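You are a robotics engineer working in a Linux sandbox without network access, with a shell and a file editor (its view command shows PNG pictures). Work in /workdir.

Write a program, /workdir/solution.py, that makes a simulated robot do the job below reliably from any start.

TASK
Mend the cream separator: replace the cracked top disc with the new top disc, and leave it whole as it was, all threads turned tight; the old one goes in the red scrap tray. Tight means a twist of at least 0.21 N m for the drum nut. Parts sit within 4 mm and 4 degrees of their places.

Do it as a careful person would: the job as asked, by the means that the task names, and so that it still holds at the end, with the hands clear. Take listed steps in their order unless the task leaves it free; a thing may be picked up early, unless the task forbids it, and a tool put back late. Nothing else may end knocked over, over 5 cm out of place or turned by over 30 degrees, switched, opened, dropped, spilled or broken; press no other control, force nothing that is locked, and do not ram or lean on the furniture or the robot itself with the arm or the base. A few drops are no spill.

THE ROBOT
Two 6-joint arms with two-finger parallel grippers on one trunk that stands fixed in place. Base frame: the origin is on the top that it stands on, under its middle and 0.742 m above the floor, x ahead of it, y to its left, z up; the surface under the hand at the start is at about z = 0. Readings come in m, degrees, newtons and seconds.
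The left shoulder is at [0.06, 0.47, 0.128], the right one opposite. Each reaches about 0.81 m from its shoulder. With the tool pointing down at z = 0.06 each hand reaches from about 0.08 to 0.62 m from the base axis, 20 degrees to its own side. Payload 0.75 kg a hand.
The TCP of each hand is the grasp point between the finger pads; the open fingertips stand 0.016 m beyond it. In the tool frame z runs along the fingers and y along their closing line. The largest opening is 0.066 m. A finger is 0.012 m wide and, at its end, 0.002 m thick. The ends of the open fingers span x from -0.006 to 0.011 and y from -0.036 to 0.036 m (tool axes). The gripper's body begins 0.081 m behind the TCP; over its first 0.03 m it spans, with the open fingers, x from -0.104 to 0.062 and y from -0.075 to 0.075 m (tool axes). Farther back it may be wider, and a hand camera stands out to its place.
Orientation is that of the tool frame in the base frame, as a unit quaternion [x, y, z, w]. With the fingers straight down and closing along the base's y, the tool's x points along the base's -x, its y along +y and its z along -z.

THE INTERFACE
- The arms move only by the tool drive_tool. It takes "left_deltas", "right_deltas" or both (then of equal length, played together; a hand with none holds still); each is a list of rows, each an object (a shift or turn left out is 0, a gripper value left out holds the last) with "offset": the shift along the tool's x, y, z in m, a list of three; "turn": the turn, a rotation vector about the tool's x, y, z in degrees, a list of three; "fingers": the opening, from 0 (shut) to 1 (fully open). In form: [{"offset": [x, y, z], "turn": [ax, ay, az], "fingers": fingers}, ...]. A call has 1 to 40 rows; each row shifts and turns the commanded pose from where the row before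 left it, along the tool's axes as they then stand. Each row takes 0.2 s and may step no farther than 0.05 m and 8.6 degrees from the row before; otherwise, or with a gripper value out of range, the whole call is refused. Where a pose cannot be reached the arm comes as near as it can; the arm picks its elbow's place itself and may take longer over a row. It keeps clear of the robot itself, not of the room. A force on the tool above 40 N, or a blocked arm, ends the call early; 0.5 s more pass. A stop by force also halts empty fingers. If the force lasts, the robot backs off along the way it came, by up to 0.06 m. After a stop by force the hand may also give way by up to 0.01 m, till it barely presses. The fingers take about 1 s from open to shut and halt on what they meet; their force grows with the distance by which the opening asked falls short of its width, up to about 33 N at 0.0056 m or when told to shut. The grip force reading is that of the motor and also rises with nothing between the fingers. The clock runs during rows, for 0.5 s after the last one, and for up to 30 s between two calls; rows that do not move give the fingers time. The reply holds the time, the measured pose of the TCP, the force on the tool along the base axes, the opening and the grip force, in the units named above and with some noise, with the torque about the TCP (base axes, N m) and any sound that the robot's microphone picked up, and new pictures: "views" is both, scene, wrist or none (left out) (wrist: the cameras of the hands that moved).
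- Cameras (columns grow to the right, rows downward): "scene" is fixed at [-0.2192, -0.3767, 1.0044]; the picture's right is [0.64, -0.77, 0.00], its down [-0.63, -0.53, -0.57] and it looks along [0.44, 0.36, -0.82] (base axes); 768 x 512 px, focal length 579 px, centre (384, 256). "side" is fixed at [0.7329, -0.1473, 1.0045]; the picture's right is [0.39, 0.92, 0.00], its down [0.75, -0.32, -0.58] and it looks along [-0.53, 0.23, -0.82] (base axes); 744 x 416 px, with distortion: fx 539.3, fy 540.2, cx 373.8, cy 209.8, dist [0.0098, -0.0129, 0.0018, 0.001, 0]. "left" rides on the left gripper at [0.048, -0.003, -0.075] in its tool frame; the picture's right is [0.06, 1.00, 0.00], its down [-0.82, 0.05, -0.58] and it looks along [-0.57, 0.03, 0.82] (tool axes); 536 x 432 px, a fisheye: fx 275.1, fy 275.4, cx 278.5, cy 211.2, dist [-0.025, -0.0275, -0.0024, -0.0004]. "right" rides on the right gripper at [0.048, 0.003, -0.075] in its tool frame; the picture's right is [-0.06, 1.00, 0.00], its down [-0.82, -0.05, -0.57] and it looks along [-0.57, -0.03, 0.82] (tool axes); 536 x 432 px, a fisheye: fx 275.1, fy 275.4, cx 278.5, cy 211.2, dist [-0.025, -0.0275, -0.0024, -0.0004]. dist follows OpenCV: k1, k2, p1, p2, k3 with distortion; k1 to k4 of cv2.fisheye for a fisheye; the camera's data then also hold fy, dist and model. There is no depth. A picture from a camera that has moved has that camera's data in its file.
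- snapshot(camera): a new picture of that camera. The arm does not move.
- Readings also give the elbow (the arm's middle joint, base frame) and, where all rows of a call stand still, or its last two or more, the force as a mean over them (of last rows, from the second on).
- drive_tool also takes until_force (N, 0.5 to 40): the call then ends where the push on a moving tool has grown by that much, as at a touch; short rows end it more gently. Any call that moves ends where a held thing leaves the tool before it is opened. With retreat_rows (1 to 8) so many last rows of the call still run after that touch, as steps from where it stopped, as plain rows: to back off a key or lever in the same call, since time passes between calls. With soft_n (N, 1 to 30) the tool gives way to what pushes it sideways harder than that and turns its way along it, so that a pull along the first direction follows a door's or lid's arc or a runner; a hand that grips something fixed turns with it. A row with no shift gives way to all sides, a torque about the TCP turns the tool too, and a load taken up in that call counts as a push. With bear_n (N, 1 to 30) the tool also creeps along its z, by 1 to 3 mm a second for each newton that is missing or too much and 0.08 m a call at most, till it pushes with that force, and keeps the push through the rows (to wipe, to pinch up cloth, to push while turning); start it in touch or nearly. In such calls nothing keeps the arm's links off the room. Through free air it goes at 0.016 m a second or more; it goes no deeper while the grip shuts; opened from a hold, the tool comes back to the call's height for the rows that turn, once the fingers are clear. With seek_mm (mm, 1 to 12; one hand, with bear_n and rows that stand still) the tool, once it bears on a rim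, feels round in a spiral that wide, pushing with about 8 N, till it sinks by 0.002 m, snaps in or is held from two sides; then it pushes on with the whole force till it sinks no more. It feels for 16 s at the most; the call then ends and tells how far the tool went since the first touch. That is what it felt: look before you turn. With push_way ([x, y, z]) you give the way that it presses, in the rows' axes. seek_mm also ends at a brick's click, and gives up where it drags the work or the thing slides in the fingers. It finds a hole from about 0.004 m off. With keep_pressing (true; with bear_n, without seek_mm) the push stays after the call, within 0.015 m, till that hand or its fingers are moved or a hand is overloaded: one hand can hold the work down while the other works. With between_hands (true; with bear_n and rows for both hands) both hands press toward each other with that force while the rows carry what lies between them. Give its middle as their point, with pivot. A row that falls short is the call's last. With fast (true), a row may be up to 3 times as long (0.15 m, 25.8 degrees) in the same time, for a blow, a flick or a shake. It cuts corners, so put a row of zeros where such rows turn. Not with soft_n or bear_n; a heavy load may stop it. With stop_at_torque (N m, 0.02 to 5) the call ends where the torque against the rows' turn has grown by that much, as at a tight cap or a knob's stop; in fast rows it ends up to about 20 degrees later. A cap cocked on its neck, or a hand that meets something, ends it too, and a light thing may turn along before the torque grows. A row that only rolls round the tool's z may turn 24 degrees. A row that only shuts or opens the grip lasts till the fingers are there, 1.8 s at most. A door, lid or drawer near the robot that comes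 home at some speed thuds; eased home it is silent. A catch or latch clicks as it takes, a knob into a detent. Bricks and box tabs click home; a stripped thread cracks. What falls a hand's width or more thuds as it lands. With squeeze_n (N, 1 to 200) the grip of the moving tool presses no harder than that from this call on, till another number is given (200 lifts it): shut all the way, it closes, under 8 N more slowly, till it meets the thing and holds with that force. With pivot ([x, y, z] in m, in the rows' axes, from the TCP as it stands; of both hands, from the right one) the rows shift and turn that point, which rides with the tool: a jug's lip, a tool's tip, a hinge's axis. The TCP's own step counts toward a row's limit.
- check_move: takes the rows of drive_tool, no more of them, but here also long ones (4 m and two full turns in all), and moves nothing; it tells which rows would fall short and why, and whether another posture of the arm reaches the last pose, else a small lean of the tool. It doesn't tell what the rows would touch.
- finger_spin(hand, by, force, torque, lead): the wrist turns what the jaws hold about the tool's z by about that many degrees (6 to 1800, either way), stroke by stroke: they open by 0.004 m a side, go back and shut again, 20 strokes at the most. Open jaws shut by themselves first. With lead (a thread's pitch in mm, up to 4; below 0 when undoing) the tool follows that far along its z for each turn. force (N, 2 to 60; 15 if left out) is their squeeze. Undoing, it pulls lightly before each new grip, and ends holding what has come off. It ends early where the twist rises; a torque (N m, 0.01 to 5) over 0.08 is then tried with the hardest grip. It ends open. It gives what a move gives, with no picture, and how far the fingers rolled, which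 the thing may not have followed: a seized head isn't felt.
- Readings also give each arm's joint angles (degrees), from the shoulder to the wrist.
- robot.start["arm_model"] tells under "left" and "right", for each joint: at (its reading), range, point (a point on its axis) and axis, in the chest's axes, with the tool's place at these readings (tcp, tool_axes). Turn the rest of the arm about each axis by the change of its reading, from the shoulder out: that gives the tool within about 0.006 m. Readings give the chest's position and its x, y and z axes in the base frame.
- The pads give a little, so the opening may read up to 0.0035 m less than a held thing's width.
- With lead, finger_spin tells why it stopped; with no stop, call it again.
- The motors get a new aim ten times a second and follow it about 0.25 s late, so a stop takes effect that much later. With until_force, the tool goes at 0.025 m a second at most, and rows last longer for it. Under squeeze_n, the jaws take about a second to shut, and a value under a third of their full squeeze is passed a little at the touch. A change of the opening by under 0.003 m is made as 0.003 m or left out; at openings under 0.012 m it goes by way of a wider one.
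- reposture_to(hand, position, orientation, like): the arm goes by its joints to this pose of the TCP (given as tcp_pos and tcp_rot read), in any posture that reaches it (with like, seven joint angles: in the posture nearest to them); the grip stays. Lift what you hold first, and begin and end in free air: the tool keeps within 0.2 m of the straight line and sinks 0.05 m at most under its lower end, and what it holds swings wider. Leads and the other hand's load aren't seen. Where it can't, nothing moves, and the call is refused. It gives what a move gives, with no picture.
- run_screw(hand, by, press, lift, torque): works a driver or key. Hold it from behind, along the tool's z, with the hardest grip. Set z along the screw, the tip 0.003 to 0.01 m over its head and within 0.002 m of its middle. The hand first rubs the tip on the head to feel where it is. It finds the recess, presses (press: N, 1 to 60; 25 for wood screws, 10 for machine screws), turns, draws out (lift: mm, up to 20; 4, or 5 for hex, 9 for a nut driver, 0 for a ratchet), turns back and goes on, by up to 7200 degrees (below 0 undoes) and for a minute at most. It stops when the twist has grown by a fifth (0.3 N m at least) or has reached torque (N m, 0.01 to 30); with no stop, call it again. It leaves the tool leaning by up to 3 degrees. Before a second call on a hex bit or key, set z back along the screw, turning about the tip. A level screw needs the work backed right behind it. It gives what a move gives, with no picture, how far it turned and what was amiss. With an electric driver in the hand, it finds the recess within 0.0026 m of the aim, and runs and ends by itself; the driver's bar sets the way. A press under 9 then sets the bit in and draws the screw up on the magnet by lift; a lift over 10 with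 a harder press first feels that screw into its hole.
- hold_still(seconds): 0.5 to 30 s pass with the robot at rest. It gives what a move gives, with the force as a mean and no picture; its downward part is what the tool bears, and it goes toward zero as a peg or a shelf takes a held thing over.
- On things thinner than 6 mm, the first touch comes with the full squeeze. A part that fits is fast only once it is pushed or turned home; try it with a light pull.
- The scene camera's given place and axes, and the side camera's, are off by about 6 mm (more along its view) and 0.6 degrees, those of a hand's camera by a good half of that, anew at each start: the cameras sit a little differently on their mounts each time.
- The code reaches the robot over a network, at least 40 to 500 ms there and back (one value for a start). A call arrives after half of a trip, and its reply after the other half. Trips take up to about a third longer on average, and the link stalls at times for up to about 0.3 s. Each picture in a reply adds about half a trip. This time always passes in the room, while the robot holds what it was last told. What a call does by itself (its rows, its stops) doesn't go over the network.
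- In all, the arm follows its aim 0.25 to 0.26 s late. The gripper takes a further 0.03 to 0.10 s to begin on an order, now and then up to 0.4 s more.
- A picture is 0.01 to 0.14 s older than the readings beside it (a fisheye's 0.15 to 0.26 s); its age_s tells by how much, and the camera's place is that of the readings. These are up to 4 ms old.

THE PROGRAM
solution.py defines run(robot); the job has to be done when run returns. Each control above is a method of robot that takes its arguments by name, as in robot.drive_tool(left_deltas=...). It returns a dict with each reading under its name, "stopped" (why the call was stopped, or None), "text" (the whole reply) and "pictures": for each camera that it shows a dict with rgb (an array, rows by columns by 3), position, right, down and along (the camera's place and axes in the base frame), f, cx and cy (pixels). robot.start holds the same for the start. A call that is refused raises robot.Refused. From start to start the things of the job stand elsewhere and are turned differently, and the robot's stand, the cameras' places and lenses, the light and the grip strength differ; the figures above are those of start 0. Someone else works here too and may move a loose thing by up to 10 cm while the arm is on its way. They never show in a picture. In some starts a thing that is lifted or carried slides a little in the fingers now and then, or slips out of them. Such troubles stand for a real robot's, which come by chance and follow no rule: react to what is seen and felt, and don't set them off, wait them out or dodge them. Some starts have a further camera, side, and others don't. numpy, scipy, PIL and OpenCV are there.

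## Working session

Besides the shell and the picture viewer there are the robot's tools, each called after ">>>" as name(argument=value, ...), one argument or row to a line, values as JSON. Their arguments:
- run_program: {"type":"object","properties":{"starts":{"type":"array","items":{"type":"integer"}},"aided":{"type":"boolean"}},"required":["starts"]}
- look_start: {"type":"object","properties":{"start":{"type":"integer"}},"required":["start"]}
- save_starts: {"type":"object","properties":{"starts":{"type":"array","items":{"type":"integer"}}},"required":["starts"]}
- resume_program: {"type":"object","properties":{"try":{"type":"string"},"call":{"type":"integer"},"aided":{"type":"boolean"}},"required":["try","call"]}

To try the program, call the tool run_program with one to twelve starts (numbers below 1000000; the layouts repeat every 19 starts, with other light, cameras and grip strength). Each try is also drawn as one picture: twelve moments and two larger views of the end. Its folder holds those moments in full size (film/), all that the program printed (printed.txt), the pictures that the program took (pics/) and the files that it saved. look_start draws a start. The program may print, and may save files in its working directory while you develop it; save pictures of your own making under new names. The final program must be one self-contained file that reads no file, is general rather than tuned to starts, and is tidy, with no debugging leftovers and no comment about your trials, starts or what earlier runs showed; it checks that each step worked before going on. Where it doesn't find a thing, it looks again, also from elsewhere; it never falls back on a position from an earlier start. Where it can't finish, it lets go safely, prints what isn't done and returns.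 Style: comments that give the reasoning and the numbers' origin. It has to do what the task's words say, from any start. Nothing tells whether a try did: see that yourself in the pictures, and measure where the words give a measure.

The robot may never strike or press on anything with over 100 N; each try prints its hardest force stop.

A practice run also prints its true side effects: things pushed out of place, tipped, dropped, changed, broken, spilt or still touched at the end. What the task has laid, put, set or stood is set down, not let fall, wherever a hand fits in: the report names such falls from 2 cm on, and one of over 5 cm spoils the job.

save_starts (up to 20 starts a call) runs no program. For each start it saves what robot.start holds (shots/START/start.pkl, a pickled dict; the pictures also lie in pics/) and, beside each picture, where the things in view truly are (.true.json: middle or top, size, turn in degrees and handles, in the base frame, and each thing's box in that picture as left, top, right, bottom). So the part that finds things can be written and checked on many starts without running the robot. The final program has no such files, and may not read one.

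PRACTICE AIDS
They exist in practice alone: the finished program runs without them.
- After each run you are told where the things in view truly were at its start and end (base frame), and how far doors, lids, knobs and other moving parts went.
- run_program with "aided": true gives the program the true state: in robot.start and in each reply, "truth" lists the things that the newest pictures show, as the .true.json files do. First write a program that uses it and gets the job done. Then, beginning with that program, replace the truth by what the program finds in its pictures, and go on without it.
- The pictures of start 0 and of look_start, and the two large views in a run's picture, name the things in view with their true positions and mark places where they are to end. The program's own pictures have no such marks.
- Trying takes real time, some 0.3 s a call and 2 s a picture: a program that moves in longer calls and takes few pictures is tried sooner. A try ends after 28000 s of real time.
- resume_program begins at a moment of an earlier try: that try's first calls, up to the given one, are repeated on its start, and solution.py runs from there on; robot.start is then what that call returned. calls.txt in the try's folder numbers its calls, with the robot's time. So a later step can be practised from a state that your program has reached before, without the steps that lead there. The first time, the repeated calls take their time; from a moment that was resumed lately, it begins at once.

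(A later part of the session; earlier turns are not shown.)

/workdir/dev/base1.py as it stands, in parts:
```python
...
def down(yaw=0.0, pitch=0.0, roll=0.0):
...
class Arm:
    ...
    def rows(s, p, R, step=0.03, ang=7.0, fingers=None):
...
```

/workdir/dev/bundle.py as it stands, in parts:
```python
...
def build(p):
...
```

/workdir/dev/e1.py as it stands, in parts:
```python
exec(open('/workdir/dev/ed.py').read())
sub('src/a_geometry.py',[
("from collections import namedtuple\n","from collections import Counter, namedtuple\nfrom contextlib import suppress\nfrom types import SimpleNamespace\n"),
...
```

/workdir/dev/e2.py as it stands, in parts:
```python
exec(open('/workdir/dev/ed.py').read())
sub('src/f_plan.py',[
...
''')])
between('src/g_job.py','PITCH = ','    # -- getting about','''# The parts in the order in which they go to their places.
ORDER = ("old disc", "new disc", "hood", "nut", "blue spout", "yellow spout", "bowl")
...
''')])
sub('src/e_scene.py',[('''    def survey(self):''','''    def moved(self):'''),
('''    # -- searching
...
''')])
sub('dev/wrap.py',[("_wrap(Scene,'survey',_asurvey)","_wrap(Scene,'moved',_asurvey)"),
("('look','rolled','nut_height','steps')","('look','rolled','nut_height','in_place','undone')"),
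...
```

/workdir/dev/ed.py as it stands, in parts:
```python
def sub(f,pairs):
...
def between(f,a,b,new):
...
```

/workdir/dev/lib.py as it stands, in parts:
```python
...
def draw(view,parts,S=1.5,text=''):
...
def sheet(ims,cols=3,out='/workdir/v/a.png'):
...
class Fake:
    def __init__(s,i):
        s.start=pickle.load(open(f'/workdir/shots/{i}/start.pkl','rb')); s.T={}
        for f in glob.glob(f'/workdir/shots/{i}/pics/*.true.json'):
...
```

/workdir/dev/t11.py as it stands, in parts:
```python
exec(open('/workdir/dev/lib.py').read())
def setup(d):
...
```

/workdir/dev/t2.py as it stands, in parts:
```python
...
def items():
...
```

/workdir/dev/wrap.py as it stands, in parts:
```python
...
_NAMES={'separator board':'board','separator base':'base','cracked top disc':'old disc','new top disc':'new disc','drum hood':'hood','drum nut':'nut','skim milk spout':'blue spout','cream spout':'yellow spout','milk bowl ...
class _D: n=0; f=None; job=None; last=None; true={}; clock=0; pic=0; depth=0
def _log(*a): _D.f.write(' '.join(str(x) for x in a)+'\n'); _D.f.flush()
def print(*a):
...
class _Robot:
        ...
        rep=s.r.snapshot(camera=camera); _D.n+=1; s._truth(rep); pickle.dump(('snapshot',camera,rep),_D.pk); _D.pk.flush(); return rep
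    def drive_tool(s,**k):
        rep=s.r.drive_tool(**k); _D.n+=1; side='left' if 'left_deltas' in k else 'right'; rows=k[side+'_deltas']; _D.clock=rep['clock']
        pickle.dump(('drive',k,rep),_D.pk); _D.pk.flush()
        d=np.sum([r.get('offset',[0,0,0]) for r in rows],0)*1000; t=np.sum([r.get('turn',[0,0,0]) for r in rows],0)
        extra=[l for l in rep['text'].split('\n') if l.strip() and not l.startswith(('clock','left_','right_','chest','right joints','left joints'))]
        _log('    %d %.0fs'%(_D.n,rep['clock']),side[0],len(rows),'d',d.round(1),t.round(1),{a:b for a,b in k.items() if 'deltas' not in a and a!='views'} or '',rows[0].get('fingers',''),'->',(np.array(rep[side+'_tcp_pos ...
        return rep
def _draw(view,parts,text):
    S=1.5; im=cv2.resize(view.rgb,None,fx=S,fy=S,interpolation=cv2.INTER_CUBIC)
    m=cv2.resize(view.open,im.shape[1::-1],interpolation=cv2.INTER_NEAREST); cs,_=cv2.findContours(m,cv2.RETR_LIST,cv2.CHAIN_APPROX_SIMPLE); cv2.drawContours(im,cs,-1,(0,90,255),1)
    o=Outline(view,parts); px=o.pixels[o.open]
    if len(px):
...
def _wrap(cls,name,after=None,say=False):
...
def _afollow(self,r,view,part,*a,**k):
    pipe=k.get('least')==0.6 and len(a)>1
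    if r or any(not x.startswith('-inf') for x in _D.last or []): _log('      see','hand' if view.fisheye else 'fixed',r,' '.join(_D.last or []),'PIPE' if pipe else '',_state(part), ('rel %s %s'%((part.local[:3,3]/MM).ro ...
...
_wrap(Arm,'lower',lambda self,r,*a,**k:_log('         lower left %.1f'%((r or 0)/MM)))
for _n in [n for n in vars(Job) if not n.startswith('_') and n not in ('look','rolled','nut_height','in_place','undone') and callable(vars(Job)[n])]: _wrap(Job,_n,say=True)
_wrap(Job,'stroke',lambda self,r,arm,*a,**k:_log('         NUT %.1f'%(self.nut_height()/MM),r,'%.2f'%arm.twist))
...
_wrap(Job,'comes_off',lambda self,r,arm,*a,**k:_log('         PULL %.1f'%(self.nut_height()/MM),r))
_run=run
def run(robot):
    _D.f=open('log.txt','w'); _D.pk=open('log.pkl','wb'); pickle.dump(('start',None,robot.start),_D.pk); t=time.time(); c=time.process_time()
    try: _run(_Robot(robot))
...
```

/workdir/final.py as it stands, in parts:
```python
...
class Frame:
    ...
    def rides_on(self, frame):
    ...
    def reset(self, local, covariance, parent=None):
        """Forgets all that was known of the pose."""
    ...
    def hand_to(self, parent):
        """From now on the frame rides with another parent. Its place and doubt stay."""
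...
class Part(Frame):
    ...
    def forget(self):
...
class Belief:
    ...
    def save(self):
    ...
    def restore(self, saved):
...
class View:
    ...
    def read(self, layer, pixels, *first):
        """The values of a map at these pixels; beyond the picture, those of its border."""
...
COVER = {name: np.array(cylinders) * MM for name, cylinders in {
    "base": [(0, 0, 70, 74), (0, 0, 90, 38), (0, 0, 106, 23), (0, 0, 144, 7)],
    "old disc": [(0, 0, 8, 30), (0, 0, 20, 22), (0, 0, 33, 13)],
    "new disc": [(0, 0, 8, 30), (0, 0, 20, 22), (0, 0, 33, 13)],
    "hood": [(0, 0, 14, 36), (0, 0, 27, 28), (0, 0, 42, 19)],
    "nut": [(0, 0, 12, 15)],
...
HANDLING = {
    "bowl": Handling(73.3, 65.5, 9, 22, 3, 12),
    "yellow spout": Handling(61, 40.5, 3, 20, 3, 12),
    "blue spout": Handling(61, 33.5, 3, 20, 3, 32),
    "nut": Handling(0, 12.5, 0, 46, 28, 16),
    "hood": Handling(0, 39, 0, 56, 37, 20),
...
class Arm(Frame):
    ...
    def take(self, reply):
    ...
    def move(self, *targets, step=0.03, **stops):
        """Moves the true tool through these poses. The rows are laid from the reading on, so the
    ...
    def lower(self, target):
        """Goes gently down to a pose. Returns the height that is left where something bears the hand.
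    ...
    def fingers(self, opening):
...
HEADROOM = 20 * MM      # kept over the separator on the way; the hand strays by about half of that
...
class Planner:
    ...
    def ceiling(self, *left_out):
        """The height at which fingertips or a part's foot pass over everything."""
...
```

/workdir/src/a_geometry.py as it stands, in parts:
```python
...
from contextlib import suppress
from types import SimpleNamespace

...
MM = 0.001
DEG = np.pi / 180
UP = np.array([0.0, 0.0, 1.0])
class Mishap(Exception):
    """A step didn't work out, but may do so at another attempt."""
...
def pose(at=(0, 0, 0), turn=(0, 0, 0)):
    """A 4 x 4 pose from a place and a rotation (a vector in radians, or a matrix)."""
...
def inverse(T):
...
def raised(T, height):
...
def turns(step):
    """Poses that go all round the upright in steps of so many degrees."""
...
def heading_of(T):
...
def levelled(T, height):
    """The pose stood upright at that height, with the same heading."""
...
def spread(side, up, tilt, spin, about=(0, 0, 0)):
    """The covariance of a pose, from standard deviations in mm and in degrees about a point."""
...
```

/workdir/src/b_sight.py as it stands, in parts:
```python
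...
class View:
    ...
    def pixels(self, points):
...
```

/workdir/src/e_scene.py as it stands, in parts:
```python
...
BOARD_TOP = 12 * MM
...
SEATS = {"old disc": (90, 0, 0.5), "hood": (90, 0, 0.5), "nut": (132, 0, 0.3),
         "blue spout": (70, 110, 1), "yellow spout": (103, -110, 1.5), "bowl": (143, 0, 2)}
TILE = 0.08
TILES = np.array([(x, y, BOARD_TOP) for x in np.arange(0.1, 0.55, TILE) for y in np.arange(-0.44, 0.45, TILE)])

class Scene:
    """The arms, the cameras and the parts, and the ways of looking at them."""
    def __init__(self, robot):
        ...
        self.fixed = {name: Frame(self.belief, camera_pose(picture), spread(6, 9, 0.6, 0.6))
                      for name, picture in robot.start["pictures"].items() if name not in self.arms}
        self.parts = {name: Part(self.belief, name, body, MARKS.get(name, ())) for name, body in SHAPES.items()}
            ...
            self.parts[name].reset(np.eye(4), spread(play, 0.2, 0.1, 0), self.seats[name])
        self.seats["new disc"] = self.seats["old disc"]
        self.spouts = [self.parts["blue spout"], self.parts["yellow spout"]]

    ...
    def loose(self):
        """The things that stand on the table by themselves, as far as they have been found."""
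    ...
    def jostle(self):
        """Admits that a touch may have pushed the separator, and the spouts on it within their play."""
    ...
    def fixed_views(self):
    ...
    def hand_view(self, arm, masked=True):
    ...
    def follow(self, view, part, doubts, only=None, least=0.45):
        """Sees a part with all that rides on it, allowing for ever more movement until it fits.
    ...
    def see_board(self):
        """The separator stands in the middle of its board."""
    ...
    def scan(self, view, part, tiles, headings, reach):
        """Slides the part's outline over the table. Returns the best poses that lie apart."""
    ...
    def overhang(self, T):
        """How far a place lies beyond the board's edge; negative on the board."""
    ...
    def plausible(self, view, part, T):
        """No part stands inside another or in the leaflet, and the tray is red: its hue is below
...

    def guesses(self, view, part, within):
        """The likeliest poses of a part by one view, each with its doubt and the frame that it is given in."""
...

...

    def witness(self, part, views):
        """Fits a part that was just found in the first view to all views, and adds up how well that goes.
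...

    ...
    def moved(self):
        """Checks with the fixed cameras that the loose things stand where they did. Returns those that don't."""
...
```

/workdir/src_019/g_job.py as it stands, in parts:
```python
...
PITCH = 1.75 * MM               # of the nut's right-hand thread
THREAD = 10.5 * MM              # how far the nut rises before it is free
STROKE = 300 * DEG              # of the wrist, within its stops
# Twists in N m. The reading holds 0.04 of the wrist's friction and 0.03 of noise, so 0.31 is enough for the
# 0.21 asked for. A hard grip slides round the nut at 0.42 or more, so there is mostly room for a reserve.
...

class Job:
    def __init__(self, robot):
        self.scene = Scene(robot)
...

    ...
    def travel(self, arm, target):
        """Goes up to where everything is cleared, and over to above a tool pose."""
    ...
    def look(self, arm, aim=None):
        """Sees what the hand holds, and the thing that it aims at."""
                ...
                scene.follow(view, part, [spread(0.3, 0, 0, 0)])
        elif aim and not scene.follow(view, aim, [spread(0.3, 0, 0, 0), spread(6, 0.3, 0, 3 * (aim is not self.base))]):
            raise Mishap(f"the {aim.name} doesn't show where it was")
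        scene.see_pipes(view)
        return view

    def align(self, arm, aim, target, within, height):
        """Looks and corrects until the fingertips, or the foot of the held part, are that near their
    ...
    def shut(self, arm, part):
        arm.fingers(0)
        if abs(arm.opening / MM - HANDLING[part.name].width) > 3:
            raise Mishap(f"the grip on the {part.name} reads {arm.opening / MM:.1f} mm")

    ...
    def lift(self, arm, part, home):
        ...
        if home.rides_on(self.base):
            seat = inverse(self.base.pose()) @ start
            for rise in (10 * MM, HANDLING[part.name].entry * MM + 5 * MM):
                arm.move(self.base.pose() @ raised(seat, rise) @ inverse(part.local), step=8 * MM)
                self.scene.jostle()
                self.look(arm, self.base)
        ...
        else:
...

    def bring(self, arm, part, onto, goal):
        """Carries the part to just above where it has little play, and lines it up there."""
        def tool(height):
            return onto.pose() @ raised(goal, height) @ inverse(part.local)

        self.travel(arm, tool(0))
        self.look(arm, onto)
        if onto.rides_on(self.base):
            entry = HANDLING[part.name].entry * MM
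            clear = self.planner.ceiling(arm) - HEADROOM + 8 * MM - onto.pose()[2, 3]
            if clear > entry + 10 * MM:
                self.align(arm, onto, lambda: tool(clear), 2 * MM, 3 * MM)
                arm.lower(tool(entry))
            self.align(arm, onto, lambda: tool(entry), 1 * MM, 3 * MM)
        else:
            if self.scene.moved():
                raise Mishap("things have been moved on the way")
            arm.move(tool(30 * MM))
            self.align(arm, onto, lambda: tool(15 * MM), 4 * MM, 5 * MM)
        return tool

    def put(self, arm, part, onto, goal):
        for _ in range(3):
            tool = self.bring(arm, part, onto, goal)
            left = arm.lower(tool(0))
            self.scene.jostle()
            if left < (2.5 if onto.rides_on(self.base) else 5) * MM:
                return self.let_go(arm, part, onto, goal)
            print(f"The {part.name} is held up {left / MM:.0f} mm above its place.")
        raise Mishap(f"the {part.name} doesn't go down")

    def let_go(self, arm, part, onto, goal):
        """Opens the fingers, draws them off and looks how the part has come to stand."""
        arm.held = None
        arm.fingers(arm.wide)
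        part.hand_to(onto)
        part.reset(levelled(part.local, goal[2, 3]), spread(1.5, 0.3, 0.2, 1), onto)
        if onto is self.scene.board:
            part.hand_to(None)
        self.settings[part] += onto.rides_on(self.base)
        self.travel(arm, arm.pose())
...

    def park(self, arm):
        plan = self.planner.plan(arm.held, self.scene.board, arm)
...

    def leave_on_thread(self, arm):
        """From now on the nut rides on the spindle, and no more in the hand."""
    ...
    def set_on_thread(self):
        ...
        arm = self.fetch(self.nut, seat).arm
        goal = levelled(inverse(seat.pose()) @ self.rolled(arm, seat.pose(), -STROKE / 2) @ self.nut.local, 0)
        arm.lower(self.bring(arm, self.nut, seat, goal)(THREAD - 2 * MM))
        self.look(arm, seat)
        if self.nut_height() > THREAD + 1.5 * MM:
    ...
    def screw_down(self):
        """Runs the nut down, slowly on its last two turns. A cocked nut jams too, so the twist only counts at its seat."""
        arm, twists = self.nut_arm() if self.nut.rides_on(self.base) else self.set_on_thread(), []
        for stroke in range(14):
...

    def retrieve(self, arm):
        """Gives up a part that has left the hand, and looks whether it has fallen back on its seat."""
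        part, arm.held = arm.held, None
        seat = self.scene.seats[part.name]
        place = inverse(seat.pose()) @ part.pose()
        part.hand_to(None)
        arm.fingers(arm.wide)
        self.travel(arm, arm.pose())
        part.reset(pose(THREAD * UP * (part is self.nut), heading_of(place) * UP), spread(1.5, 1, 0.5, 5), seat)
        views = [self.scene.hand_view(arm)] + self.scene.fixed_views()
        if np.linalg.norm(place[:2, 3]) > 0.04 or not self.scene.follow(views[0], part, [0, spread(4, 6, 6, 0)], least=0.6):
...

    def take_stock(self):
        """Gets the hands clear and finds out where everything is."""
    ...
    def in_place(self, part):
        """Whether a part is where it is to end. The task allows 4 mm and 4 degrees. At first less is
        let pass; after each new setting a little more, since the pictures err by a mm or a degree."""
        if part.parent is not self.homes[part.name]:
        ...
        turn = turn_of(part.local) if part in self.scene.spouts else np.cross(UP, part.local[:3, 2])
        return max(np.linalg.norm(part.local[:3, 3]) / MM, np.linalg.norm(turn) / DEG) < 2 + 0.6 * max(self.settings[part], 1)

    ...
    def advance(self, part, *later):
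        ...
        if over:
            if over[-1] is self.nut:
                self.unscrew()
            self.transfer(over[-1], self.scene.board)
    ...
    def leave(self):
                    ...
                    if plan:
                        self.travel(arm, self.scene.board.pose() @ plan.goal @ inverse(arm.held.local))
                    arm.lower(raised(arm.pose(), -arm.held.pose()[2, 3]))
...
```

```bash
cd /workdir; cat > /tmp/ed2.py <<'E'
exec(open('/workdir/dev/ed.py').read())
between('src/e_scene.py','    def guesses(self','    def witness','''    def candidates(self, view, part, within):
        """The likeliest poses of a part by one view, each with its doubt and the frame that it is given in."""
        last, seat = part.pose(), self.seats.get(part.name)
        tiles = TILES[np.linalg.norm(TILES[:, :2] - last[:2, 3], axis=1) < within + 0.7 * TILE]
        headings = range(0, 180, 15) if part is self.tray else [heading_of(last) / DEG]
        places = [T for T in self.scan(view, part, tiles, headings, TILE / 2) if self.plausible(view, part, T)][:5]
        if part in (self.base, self.tray):
            places = [self.scan(view, part, [T[:3, 3]], range(0, 360, 6), 5 * MM)[0] for T in places]
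        if part is self.tray:                   # it is nearly square
            places += [T @ turns(90)[1] for T in places]
        # A thing with its middle on the board stands flat. Else it lies on the table or aslant over the edge.
        found = [(T, spread(15, 0.3, 0.1, 6), None) if part is self.base or self.overhang(T) < -10 * MM else
                 (raised(T, -BOARD_TOP / 2), spread(15, 5, 9, 6), None) for T in places]
        # A lost part may have fallen on the separator, true or askew. Only a hand's camera tells that for sure.
        if seat and view.fisheye and within == np.inf:
            T = pose(THREAD * UP * (part.name == "nut"), heading_of(inverse(seat.pose()) @ last) * UP)
            found += [(T, spread(1.5, 1, 0.5, 6), seat), (raised(T, 8 * MM), spread(6, 6, 8, 6), seat)]
        return found

    def find(self, part, views, within=np.inf):
        """Searches each view for the part, up to that far from where it was, and takes the
        pose that all the views together bear out best."""
        saved, best = self.belief.save(), (0, None)
        for view in views:
            for candidate in self.candidates(view, part, within):
                self.belief.restore(saved)
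                part.reset(*candidate)
                score = self.witness(part, [view] + [other for other in views if other is not view])
                if score > best[0]:
                    best = score, self.belief.save()
            self.belief.restore(saved)
        self.belief.restore(best[1] or saved)
        return best[1] is not None

''')
sub('src/e_scene.py',[('''TILE = 0.08
''','''THREAD = 10.5 * MM              # how far the nut rises before it is free
TILE = 0.08
''')])
sub('src/g_job.py',[
('''THREAD = 10.5 * MM              # how far the nut rises before it is free
''',''),
('''class Job:
''','''def holding(part, onto, goal, height=0.0):
    """The tool pose that puts the held part that high above a goal in the given frame."""
    return onto.pose() @ raised(goal, height) @ inverse(part.local)


class Job:
'''),
('''        elif aim and not scene.follow(view, aim, [spread(0.3, 0, 0, 0), spread(6, 0.3, 0, 3 * (aim is not self.base))]):
            raise Mishap(f"the {aim.name} doesn't show where it was")
''','''        elif aim and not scene.follow(view, aim, [spread(side, 0, 0, side / 2 * (aim is not self.base)) for side in (0.3, 6, 15)]):
            if aim is not self.base:
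                aim.forget()
            raise Mishap(f"the {aim.name} doesn't show where it was")
'''),
('''        if abs(arm.opening / MM - HANDLING[part.name].width) > 3:
''','''        if abs(arm.opening / MM - HANDLING[part.name].width) > 3 or arm.opening < 1.3 * MM:
            if arm.opening < 1.3 * MM:
                part.forget()
'''),
('''            seat = inverse(self.base.pose()) @ start
            for rise in (10 * MM, HANDLING[part.name].entry * MM + 5 * MM):
                arm.move(self.base.pose() @ raised(seat, rise) @ inverse(part.local), step=8 * MM)
''','''            seat = inverse(self.base.pose()) @ start
            for rise in (10 * MM, HANDLING[part.name].entry * MM + 5 * MM):
                arm.move(holding(part, self.base, seat, rise), step=8 * MM)
'''),
])
between('src/g_job.py','    def bring(self','    def park(self','''    def bring(self, arm, part, onto, goal):
        """Carries the part to just above where it has little play, and lines it up there."""
        tool = partial(holding, part, onto, goal)
        self.travel(arm, tool())
        self.look(arm, onto)
        if onto.rides_on(self.base):
            entry = HANDLING[part.name].entry * MM
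            clear = self.planner.ceiling(arm) - HEADROOM + 8 * MM - onto.pose()[2, 3]
            if clear > entry + 10 * MM:
                self.align(arm, onto, partial(tool, clear), 2 * MM, 3 * MM)
                arm.lower(tool(entry))
            self.align(arm, onto, partial(tool, entry), 1 * MM, 3 * MM)
        else:
            if self.scene.moved():
                raise Mishap("things have been moved on the way")
            arm.move(tool(30 * MM))
            self.align(arm, onto, partial(tool, 15 * MM), 4 * MM, 5 * MM)

    def put(self, arm, part, onto, goal):
        """Sets the held part down. Where it catches on the separator it is lined up anew just above,
        and then to one side after another, since the pictures may err by as much as its play."""
        self.bring(arm, part, onto, goal)
        seated, aim = onto.rides_on(self.base), goal
        for attempt, turn in enumerate(turns(45)[[0, 0, 4, 2, 6, 1, 5, 3, 7]]):
            left = arm.lower(holding(part, onto, aim))
            self.scene.jostle()
            if left < (2.5 if seated else 5) * MM:
                return self.let_go(arm, part, onto, goal)
            print(f"The {part.name} is held up {left / MM:.0f} mm above its place.")
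            if not seated:
                break
            aim = pose(turn[:3, 0] * 0.8 * MM * (attempt > 0)) @ goal
            self.align(arm, onto, partial(holding, part, onto, aim, left + 6 * MM), 0.8 * MM, 3 * MM)
        raise Mishap(f"the {part.name} doesn't go down")

    def let_go(self, arm, part, onto, goal):
        """Opens the fingers, draws them off and looks how the part has come to stand."""
        arm.held = None
        arm.fingers(arm.wide)
        part.hand_to(onto)
        part.reset(levelled(part.local, goal[2, 3]), spread(1.5, 0.3, 0.2, 1), onto)
        if onto is self.scene.board:
            part.hand_to(None)
        self.settings[part] += onto.rides_on(self.base)
        self.travel(arm, arm.pose())
        if not self.scene.follow(self.look(arm, part), part, [0, spread(3, 3, 4, 0)]):
            part.forget()
            raise Mishap(f"the {part.name} doesn't show where it was set down")

    def fetch(self, part, onto):
        """Sees to it that a hand holds the part so that it can go onto that frame, and returns the plan
        for that. Where no grip serves both ends, the part is put down at another spot first."""
        if not isinstance(part.parent, Arm):
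            plan = self.planner.plan(part, onto) or self.planner.plan(part, self.scene.board)
            if plan is None:
                self.make_room(part)
                raise Mishap(f"no hand could get at the {part.name}")
            self.pick(plan.arm, part, plan.grip)
        plan = self.planner.plan(part, onto, part.parent)
        if plan is None:
            self.park(part.parent)
            raise Mishap(f"the {part.name} needs another grip")
        return plan

    def make_room(self, part):
        """Puts aside the nearest of the separator's other parts that a hand can take."""
        def gap(other):
            return np.linalg.norm(other.pose()[:2, 3] - part.pose()[:2, 3]) - COVER[other.name][0, 3]

        for other in sorted(self.scene.loose(), key=gap):
            if other.name in HANDLING and other is not part and self.planner.plan(other, self.scene.board):
                return self.transfer(other, self.scene.board)

''')
sub('src/g_job.py',[
('''    def leave_on_thread(self''','''    def on_thread(self):
        return self.nut.rides_on(self.base) and np.linalg.norm(self.nut.local[:2, 3]) < 4 * MM

    def leave_on_thread(self'''),
('''        goal = levelled(inverse(seat.pose()) @ self.rolled(arm, seat.pose(), -STROKE / 2) @ self.nut.local, 0)
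        arm.lower(self.bring(arm, self.nut, seat, goal)(THREAD - 2 * MM))
''','''        goal = pose(turn=heading_of(inverse(seat.pose()) @ self.rolled(arm, seat.pose(), -STROKE / 2) @ self.nut.local) * UP)
        self.bring(arm, self.nut, seat, goal)
        arm.lower(holding(self.nut, seat, goal, THREAD - 2 * MM))
'''),
('self.nut_arm() if self.nut.rides_on(self.base) else','self.nut_arm() if self.on_thread() else'),
('            if over[-1] is self.nut:\n','            if over[-1] is self.nut and self.on_thread():\n'),
('self.travel(arm, self.scene.board.pose() @ plan.goal @ inverse(arm.held.local))','self.travel(arm, holding(arm.held, self.scene.board, plan.goal))'),
('''        """Whether a part is where it is to end. The task allows 4 mm and 4 degrees. At first less is
        let pass; after each new setting a little more, since the pictures err by a mm or a degree."""''',
'''        """Whether a part is where it is to end. The task allows 4 mm and 4 degrees, and the pictures
        err by most of a mm and by a degree. After each new setting a little more is let pass."""'''),
('''        return max(np.linalg.norm(part.local[:3, 3]) / MM, np.linalg.norm(turn) / DEG) < 2 + 0.6 * max(self.settings[part], 1)''',
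'''        slack = 0.3 * max(self.settings[part] - 1, 0)
        return np.linalg.norm(part.local[:3, 3]) / MM < 3.2 + slack and np.linalg.norm(turn) / DEG < 2.8 + slack'''),
])
between('src/g_job.py','    def retrieve(self','    def take_stock','''    def retrieve(self, arm):
        """Gives up a part that has left the hand, and looks from there where it has fallen."""
        part, arm.held = arm.held, None
        part.hand_to(None)
        arm.fingers(arm.wide)
        self.travel(arm, arm.pose())
        if not self.scene.find(part, [self.scene.hand_view(arm)] + self.scene.fixed_views()):
            part.forget()

''')
sub('src/a_geometry.py',[('from types import','from functools import partial\nfrom types import')])
sub('dev/wrap.py',[("pipe=k.get('least')==0.6 and len(a)>1","pipe=len(a)>1"),
("('look','rolled','nut_height','in_place','undone')","('look','rolled','nut_height','in_place','undone','on_thread')"),
('''    def drive_tool(s,**k):
        rep=''','''    def drive_tool(s,**k):
        side='left' if 'left_deltas' in k else 'right'; rows=k[side+'_deltas']
        if _D.drop is not None and _D.job.scene.arms[side].held and len(k)==2 and 'fingers' not in rows[0]:
            if _D.drop<len(rows):
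                n=_D.drop; _D.drop=None; a=_D.job.scene.arms[side]; print('DROP',a.held.name,n,'of',len(rows))
                s._drive(**{side+'_deltas':rows[:n]+[dict(rows[n],fingers=min(1,(a.opening+0.01)/0.066))],'views':'none'})
                rep=s._drive(**{side+'_deltas':[{'fingers':0},{}],'views':'none'}); return rep
            _D.drop-=len(rows)
        return s._drive(**k)
    def _drive(s,**k):
        rep='''),
("pic=0; depth=0","pic=0; depth=0; drop=None; drops=0"),
("_run=run\n",'''def _atake(self,r,arm,part):
    _D.job=self; _D.drop=int(_D.dice.integers(3,36)) if _D.dice.random()<_DROP and _D.drops<3 and sys._getframe(3).f_code.co_name!='comes_off' else None; _D.drops+=_D.drop is not None
_wrap(Job,'take_up',_atake)
_wrap(Scene,'pipe_turn',lambda self,r,view,spout:r is not None and _log('      PIPE TURN',spout.name,'%.0f'%(heading_of(r)/DEG)))
_run=run
'''),
("    _D.f=open('log.txt','w');","    _D.dice=np.random.default_rng(int(robot.start['pictures']['scene']['rgb'].sum()))\n    if _NOSIDE: robot.start['pictures'].pop('side',None)\n    _D.f=open('log.txt','w');"),
])
E
python /tmp/ed2.py; cat > build.sh <<'E'
#!/bin/sh
# build.sh [final | DROP NOSIDE]
cd /workdir; cat src/*.py > final.py
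if [ "$1" = final ]; then cp final.py solution.py; else cat final.py dev/wrap.py > solution.py; printf "_DROP=${1:-0}\n_NOSIDE=${2:-0}\n" >> solution.py; fi
python -c "import ast;ast.parse(open('solution.py').read())"; wc -l final.py
E
./build.sh; grep -h "\] 0.0 ->" runs/019_start*/log.txt | grep -o "op [0-9.]*" | awk '$2<8{print $2}' | sort -n | uniq -c | tr '\n' ';'
cat > dev/t8.py <<'E'
exec(open('/workdir/dev/lib.py').read())
for i in map(int,sys.argv[1:]):
    r=Fake(abs(i))
    if i<0: r.start['pictures'].pop('side')
    s=Scene(r); t=time.time(); out=[]
    for n in ('base','tray','new disc'):
        p=s.parts[n]; ok=s.find(p,s.fixed_views())
        if n=='base': s.see_board(); s.moved()
        d=inverse(r.true[n])@p.pose()
        out.append('%s %s %s yaw %.1f'%(n,ok,((p.pose()[:3,3]-r.true[n][:3,3])/MM).round(0) if ok else '',(heading_of(p.pose())/DEG+90)%180-90))
    print(i,'%.0fs'%(time.time()-t),' | '.join(out),'seats',[round(heading_of(s.seats[n].pose())/DEG,1) for n in ('blue spout','yellow spout')],flush=True)
E
export OMP_NUM_THREADS=1 OPENBLAS_NUM_THREADS=1; (python dev/t8.py 12 1003 2011 3057 4120 5555 6001 7777 8123 9042 10101 > /tmp/a.txt 2>&1 & python dev/t8.py 21212 32323 43434 54545 65656 76767 87878 98989 123456 654321 > /tmp/b.txt 2>&1; wait); echo; cat /tmp/a.txt /tmp/b.txt | sed 's/np.float64//g'
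```

```text
1581 final.py

12 32s base True [ 1.  2. -0.] yaw -0.1 | tray True [-1. -3. -0.] yaw -89.5 | new disc True [ 0.  0. -0.] yaw 1.5 seats [(110.0), (-109.7)]
1003 24s base True [-4.  3. -0.] yaw -0.6 | tray True [-5.  5. -0.] yaw 89.8 | new disc True [-5.  2. -1.] yaw -0.3 seats [(109.8), (-109.7)]
2011 27s base True [-2. -5. -0.] yaw -0.5 | tray True [ -5. -11.  -0.] yaw 89.8 | new disc True [-4. -9.  1.] yaw 0.1 seats [(109.8), (-109.8)]
3057 26s base True [-9. 10.  0.] yaw -1.0 | tray True [-10.  12.  -0.] yaw 89.9 | new disc True [-8. 10. -0.] yaw 1.9 seats [(109.9), (-110.4)]
4120 24s base True [ 1.  5. -0.] yaw -1.2 | tray True [-0.  3. -0.] yaw 89.7 | new disc True [0. 5. 1.] yaw 2.6 seats [(106.2), (-109.9)]
5555 27s base True [-1.  4. -0.] yaw -0.2 | tray True [-2. -0.  0.] yaw -89.5 | new disc True [-1.  3. -0.] yaw 0.7 seats [(110.0), (-109.9)]
6001 29s base True [ 1. -2.  0.] yaw -1.0 | tray True [ 1. -8. -0.] yaw 89.8 | new disc True [ 1. -6.  1.] yaw 3.6 seats [(110.0), (-110.0)]
7777 22s base True [-1.  5. -0.] yaw -0.3 | tray True [-3.  8. -0.] yaw 89.8 | new disc True [-1.  5. -0.] yaw -0.8 seats [(109.9), (-109.8)]
Traceback (most recent call last):
  File "/workdir/dev/t8.py", line 8, in <module>
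    if n=='base': s.see_board(); s.moved()
                                 ~~~~~~~^^
  File "/workdir/src/e_scene.py", line 254, in moved
    self.see_pipes(view)
    ~~~~~~~~~~~~~~^^^^^^
  File "/workdir/src/e_scene.py", line 135, in see_pipes
    raise Mishap(f"the {spout.name} points another way")
Mishap: the yellow spout points another way
21212 31s base True [ 1. -3. -0.] yaw 1.1 | tray True [-0. -7. -0.] yaw -89.7 | new disc True [ 6. -5.  2.] yaw 6.3 seats [(110.0), (-110.1)]
32323 23s base True [ 1.  1. -0.] yaw -0.2 | tray True [ 4. -4. -0.] yaw -89.5 | new disc True [ 6. -3. -0.] yaw -2.7 seats [(110.1), (-109.4)]
43434 26s base True [-4. -5.  0.] yaw -0.9 | tray True [-4. -6. -0.] yaw -89.8 | new disc True [-1. -7.  2.] yaw 0.8 seats [(110.0), (-109.7)]
54545 25s base True [-4. -6. -0.] yaw -1.1 | tray True [-8. -3. -0.] yaw 89.3 | new disc True [-6. -6. -1.] yaw -0.0 seats [(109.5), (-110.2)]
65656 24s base True [ 5. -3. -0.] yaw -0.7 | tray True [ 4. -9. -0.] yaw -89.9 | new disc True [ 9. -8.  2.] yaw -0.3 seats [(110.1), (-109.7)]
76767 27s base True [ 3. -5. -0.] yaw 0.0 | tray True [ 2. -9. -0.] yaw -89.8 | new disc True [ 3. -6. -0.] yaw -0.6 seats [(110.1), (-109.9)]
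87878 25s base True [ 4. -0. -0.] yaw -1.1 | tray True [ 3.  3. -0.] yaw 73.1 | new disc True [ 4.  0. -1.] yaw -0.1 seats [(110.0), (-110.3)]
98989 23s base True [ 4.  1. -0.] yaw 0.4 | tray True [ 2. -1. -0.] yaw 89.3 | new disc True [ 4. -1. -1.] yaw -0.0 seats [(110.0), (-109.4)]
123456 23s base True [ 6. -3. -0.] yaw -0.8 | tray True [ 7. -1. -0.] yaw -89.5 | new disc True [ 8. -4. -0.] yaw -0.9 seats [(110.1), (-109.8)]
654321 24s base True [-3. -3. -0.] yaw -1.1 | tray True [-5. -8. -0.] yaw 90.0 | new disc True [-3. -7. -0.] yaw 0.4 seats [(109.9), (-109.8)]
```

```bash
cd /workdir; export OMP_NUM_THREADS=1 OPENBLAS_NUM_THREADS=1; cat > /tmp/q.py <<'E'
exec(open('/workdir/dev/lib.py').read())
import os
for i in sorted(map(int,os.listdir('/workdir/shots'))):
    if i<19: continue
    r=Fake(i); print(i,i%19,{n:(t['yaw'],[round(x,3) for x in t['centre'][:2]]) for n,t in r.T.items() if n in('blue spout','yellow spout','tray','base')})
ims=[]
for i in (8123,4120,87878):
    r=Fake(i); s=Scene(r); s.find(s.base,s.fixed_views()); s.see_board()
    if i==87878: s.find(s.tray,s.fixed_views())
    print(i,s.base.pose()[:3,3],heading_of(s.base.pose())/DEG,[round(heading_of(p.pose())/DEG,1) for p in s.spouts])
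    for v in s.fixed_views():
        im=draw(v,[p for p in s.belief.parts if p.found()],3); c=(v.pixels(s.base.pose()[:3,3]+[0,-0.1*(i==87878),0.1*(i!=87878)])*3).astype(int)
        ims.append(im[max(c[1]-250,0):c[1]+250,max(c[0]-300,0):c[0]+300])
sheet(ims[::2]+ims[1::2],3)
E
python /tmp/q.py | sed 's/np.float64//g'
```

```text
1003 15 {'blue spout': (110.0, [0.346, -0.031]), 'yellow spout': (-110.0, [0.346, -0.079]), 'tray': (-90.0, [0.27, -0.35]), 'base': (-90.0, [0.355, -0.055])}
2011 16 {'blue spout': (110.0, [0.346, 0.069]), 'yellow spout': (-110.0, [0.346, 0.021]), 'tray': (-90.0, [0.27, -0.25])}
3057 17 {'blue spout': (110.0, [0.346, 0.069]), 'yellow spout': (-110.0, [0.346, 0.021]), 'tray': (-90.0, [0.27, -0.25])}
4120 16 {'blue spout': (110.0, [0.346, 0.069]), 'yellow spout': (-110.0, [0.346, 0.021]), 'tray': (-90.0, [0.27, -0.25])}
5555 7 {'blue spout': (110.0, [0.346, 0.069]), 'yellow spout': (-110.0, [0.346, 0.021]), 'tray': (-90.0, [0.27, -0.25])}
6001 16 {'blue spout': (110.0, [0.346, 0.069]), 'yellow spout': (-110.0, [0.346, 0.021]), 'tray': (-90.0, [0.27, -0.25])}
7777 6 {'blue spout': (110.0, [0.346, -0.031]), 'yellow spout': (-110.0, [0.346, -0.079]), 'tray': (-90.0, [0.27, -0.35]), 'base': (-90.0, [0.355, -0.055])}
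8123 10 {'blue spout': (110.0, [0.346, -0.031]), 'yellow spout': (-110.0, [0.346, -0.079]), 'tray': (-24.0, [0.316, -0.266]), 'base': (-90.0, [0.355, -0.055])}
9042 17 {'blue spout': (110.0, [0.346, 0.069]), 'yellow spout': (-110.0, [0.346, 0.021]), 'tray': (-90.0, [0.27, -0.25])}
10101 12 {'blue spout': (110.0, [0.346, 0.069]), 'yellow spout': (-110.0, [0.346, 0.021]), 'tray': (-90.0, [0.27, -0.25])}
21212 8 {'blue spout': (110.0, [0.346, 0.069]), 'yellow spout': (-110.0, [0.346, 0.021]), 'tray': (-90.0, [0.27, -0.25])}
32323 4 {'blue spout': (110.0, [0.296, 0.02]), 'yellow spout': (-110.0, [0.296, -0.029]), 'tray': (-90.0, [0.22, -0.3]), 'base': (-90.0, [0.305, -0.005])}
43434 0 {'blue spout': (110.0, [0.296, 0.02]), 'yellow spout': (-110.0, [0.296, -0.029]), 'tray': (-90.0, [0.22, -0.3]), 'base': (-90.0, [0.305, -0.005])}
54545 15 {'blue spout': (110.0, [0.346, -0.031]), 'yellow spout': (-110.0, [0.346, -0.079]), 'tray': (-90.0, [0.27, -0.35]), 'base': (-90.0, [0.355, -0.055])}
65656 11 {'blue spout': (110.0, [0.346, -0.031]), 'yellow spout': (-110.0, [0.346, -0.079]), 'tray': (-90.0, [0.27, -0.35]), 'base': (-90.0, [0.355, -0.055])}
76767 7 {'blue spout': (110.0, [0.346, 0.069]), 'yellow spout': (-110.0, [0.346, 0.021]), 'tray': (-90.0, [0.27, -0.25])}
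87878 3 {'blue spout': (110.0, [0.346, 0.069]), 'yellow spout': (-110.0, [0.346, 0.021]), 'tray': (-107.0, [0.3, -0.183])}
98989 18 {'blue spout': (110.0, [0.346, -0.03]), 'yellow spout': (-110.0, [0.346, -0.079]), 'tray': (-90.0, [0.27, -0.35]), 'base': (-90.0, [0.355, -0.055])}
123456 13 {'blue spout': (110.0, [0.346, 0.069]), 'yellow spout': (-110.0, [0.346, 0.021]), 'tray': (-90.0, [0.27, -0.25])}
654321 18 {'blue spout': (110.0, [0.346, -0.03]), 'yellow spout': (-110.0, [0.346, -0.079]), 'tray': (-90.0, [0.27, -0.35]), 'base': (-90.0, [0.355, -0.055])}
8123 [ 0.352 -0.054  0.012] -119.70031123446822 [(-8.7), (130.9)]
4120 [0.356 0.05  0.012] -1.1805370767596366 [(106.2), (-109.9)]
87878 [0.359 0.044 0.012] -1.1603630336795279 [(110.1), (-110.4)]
```

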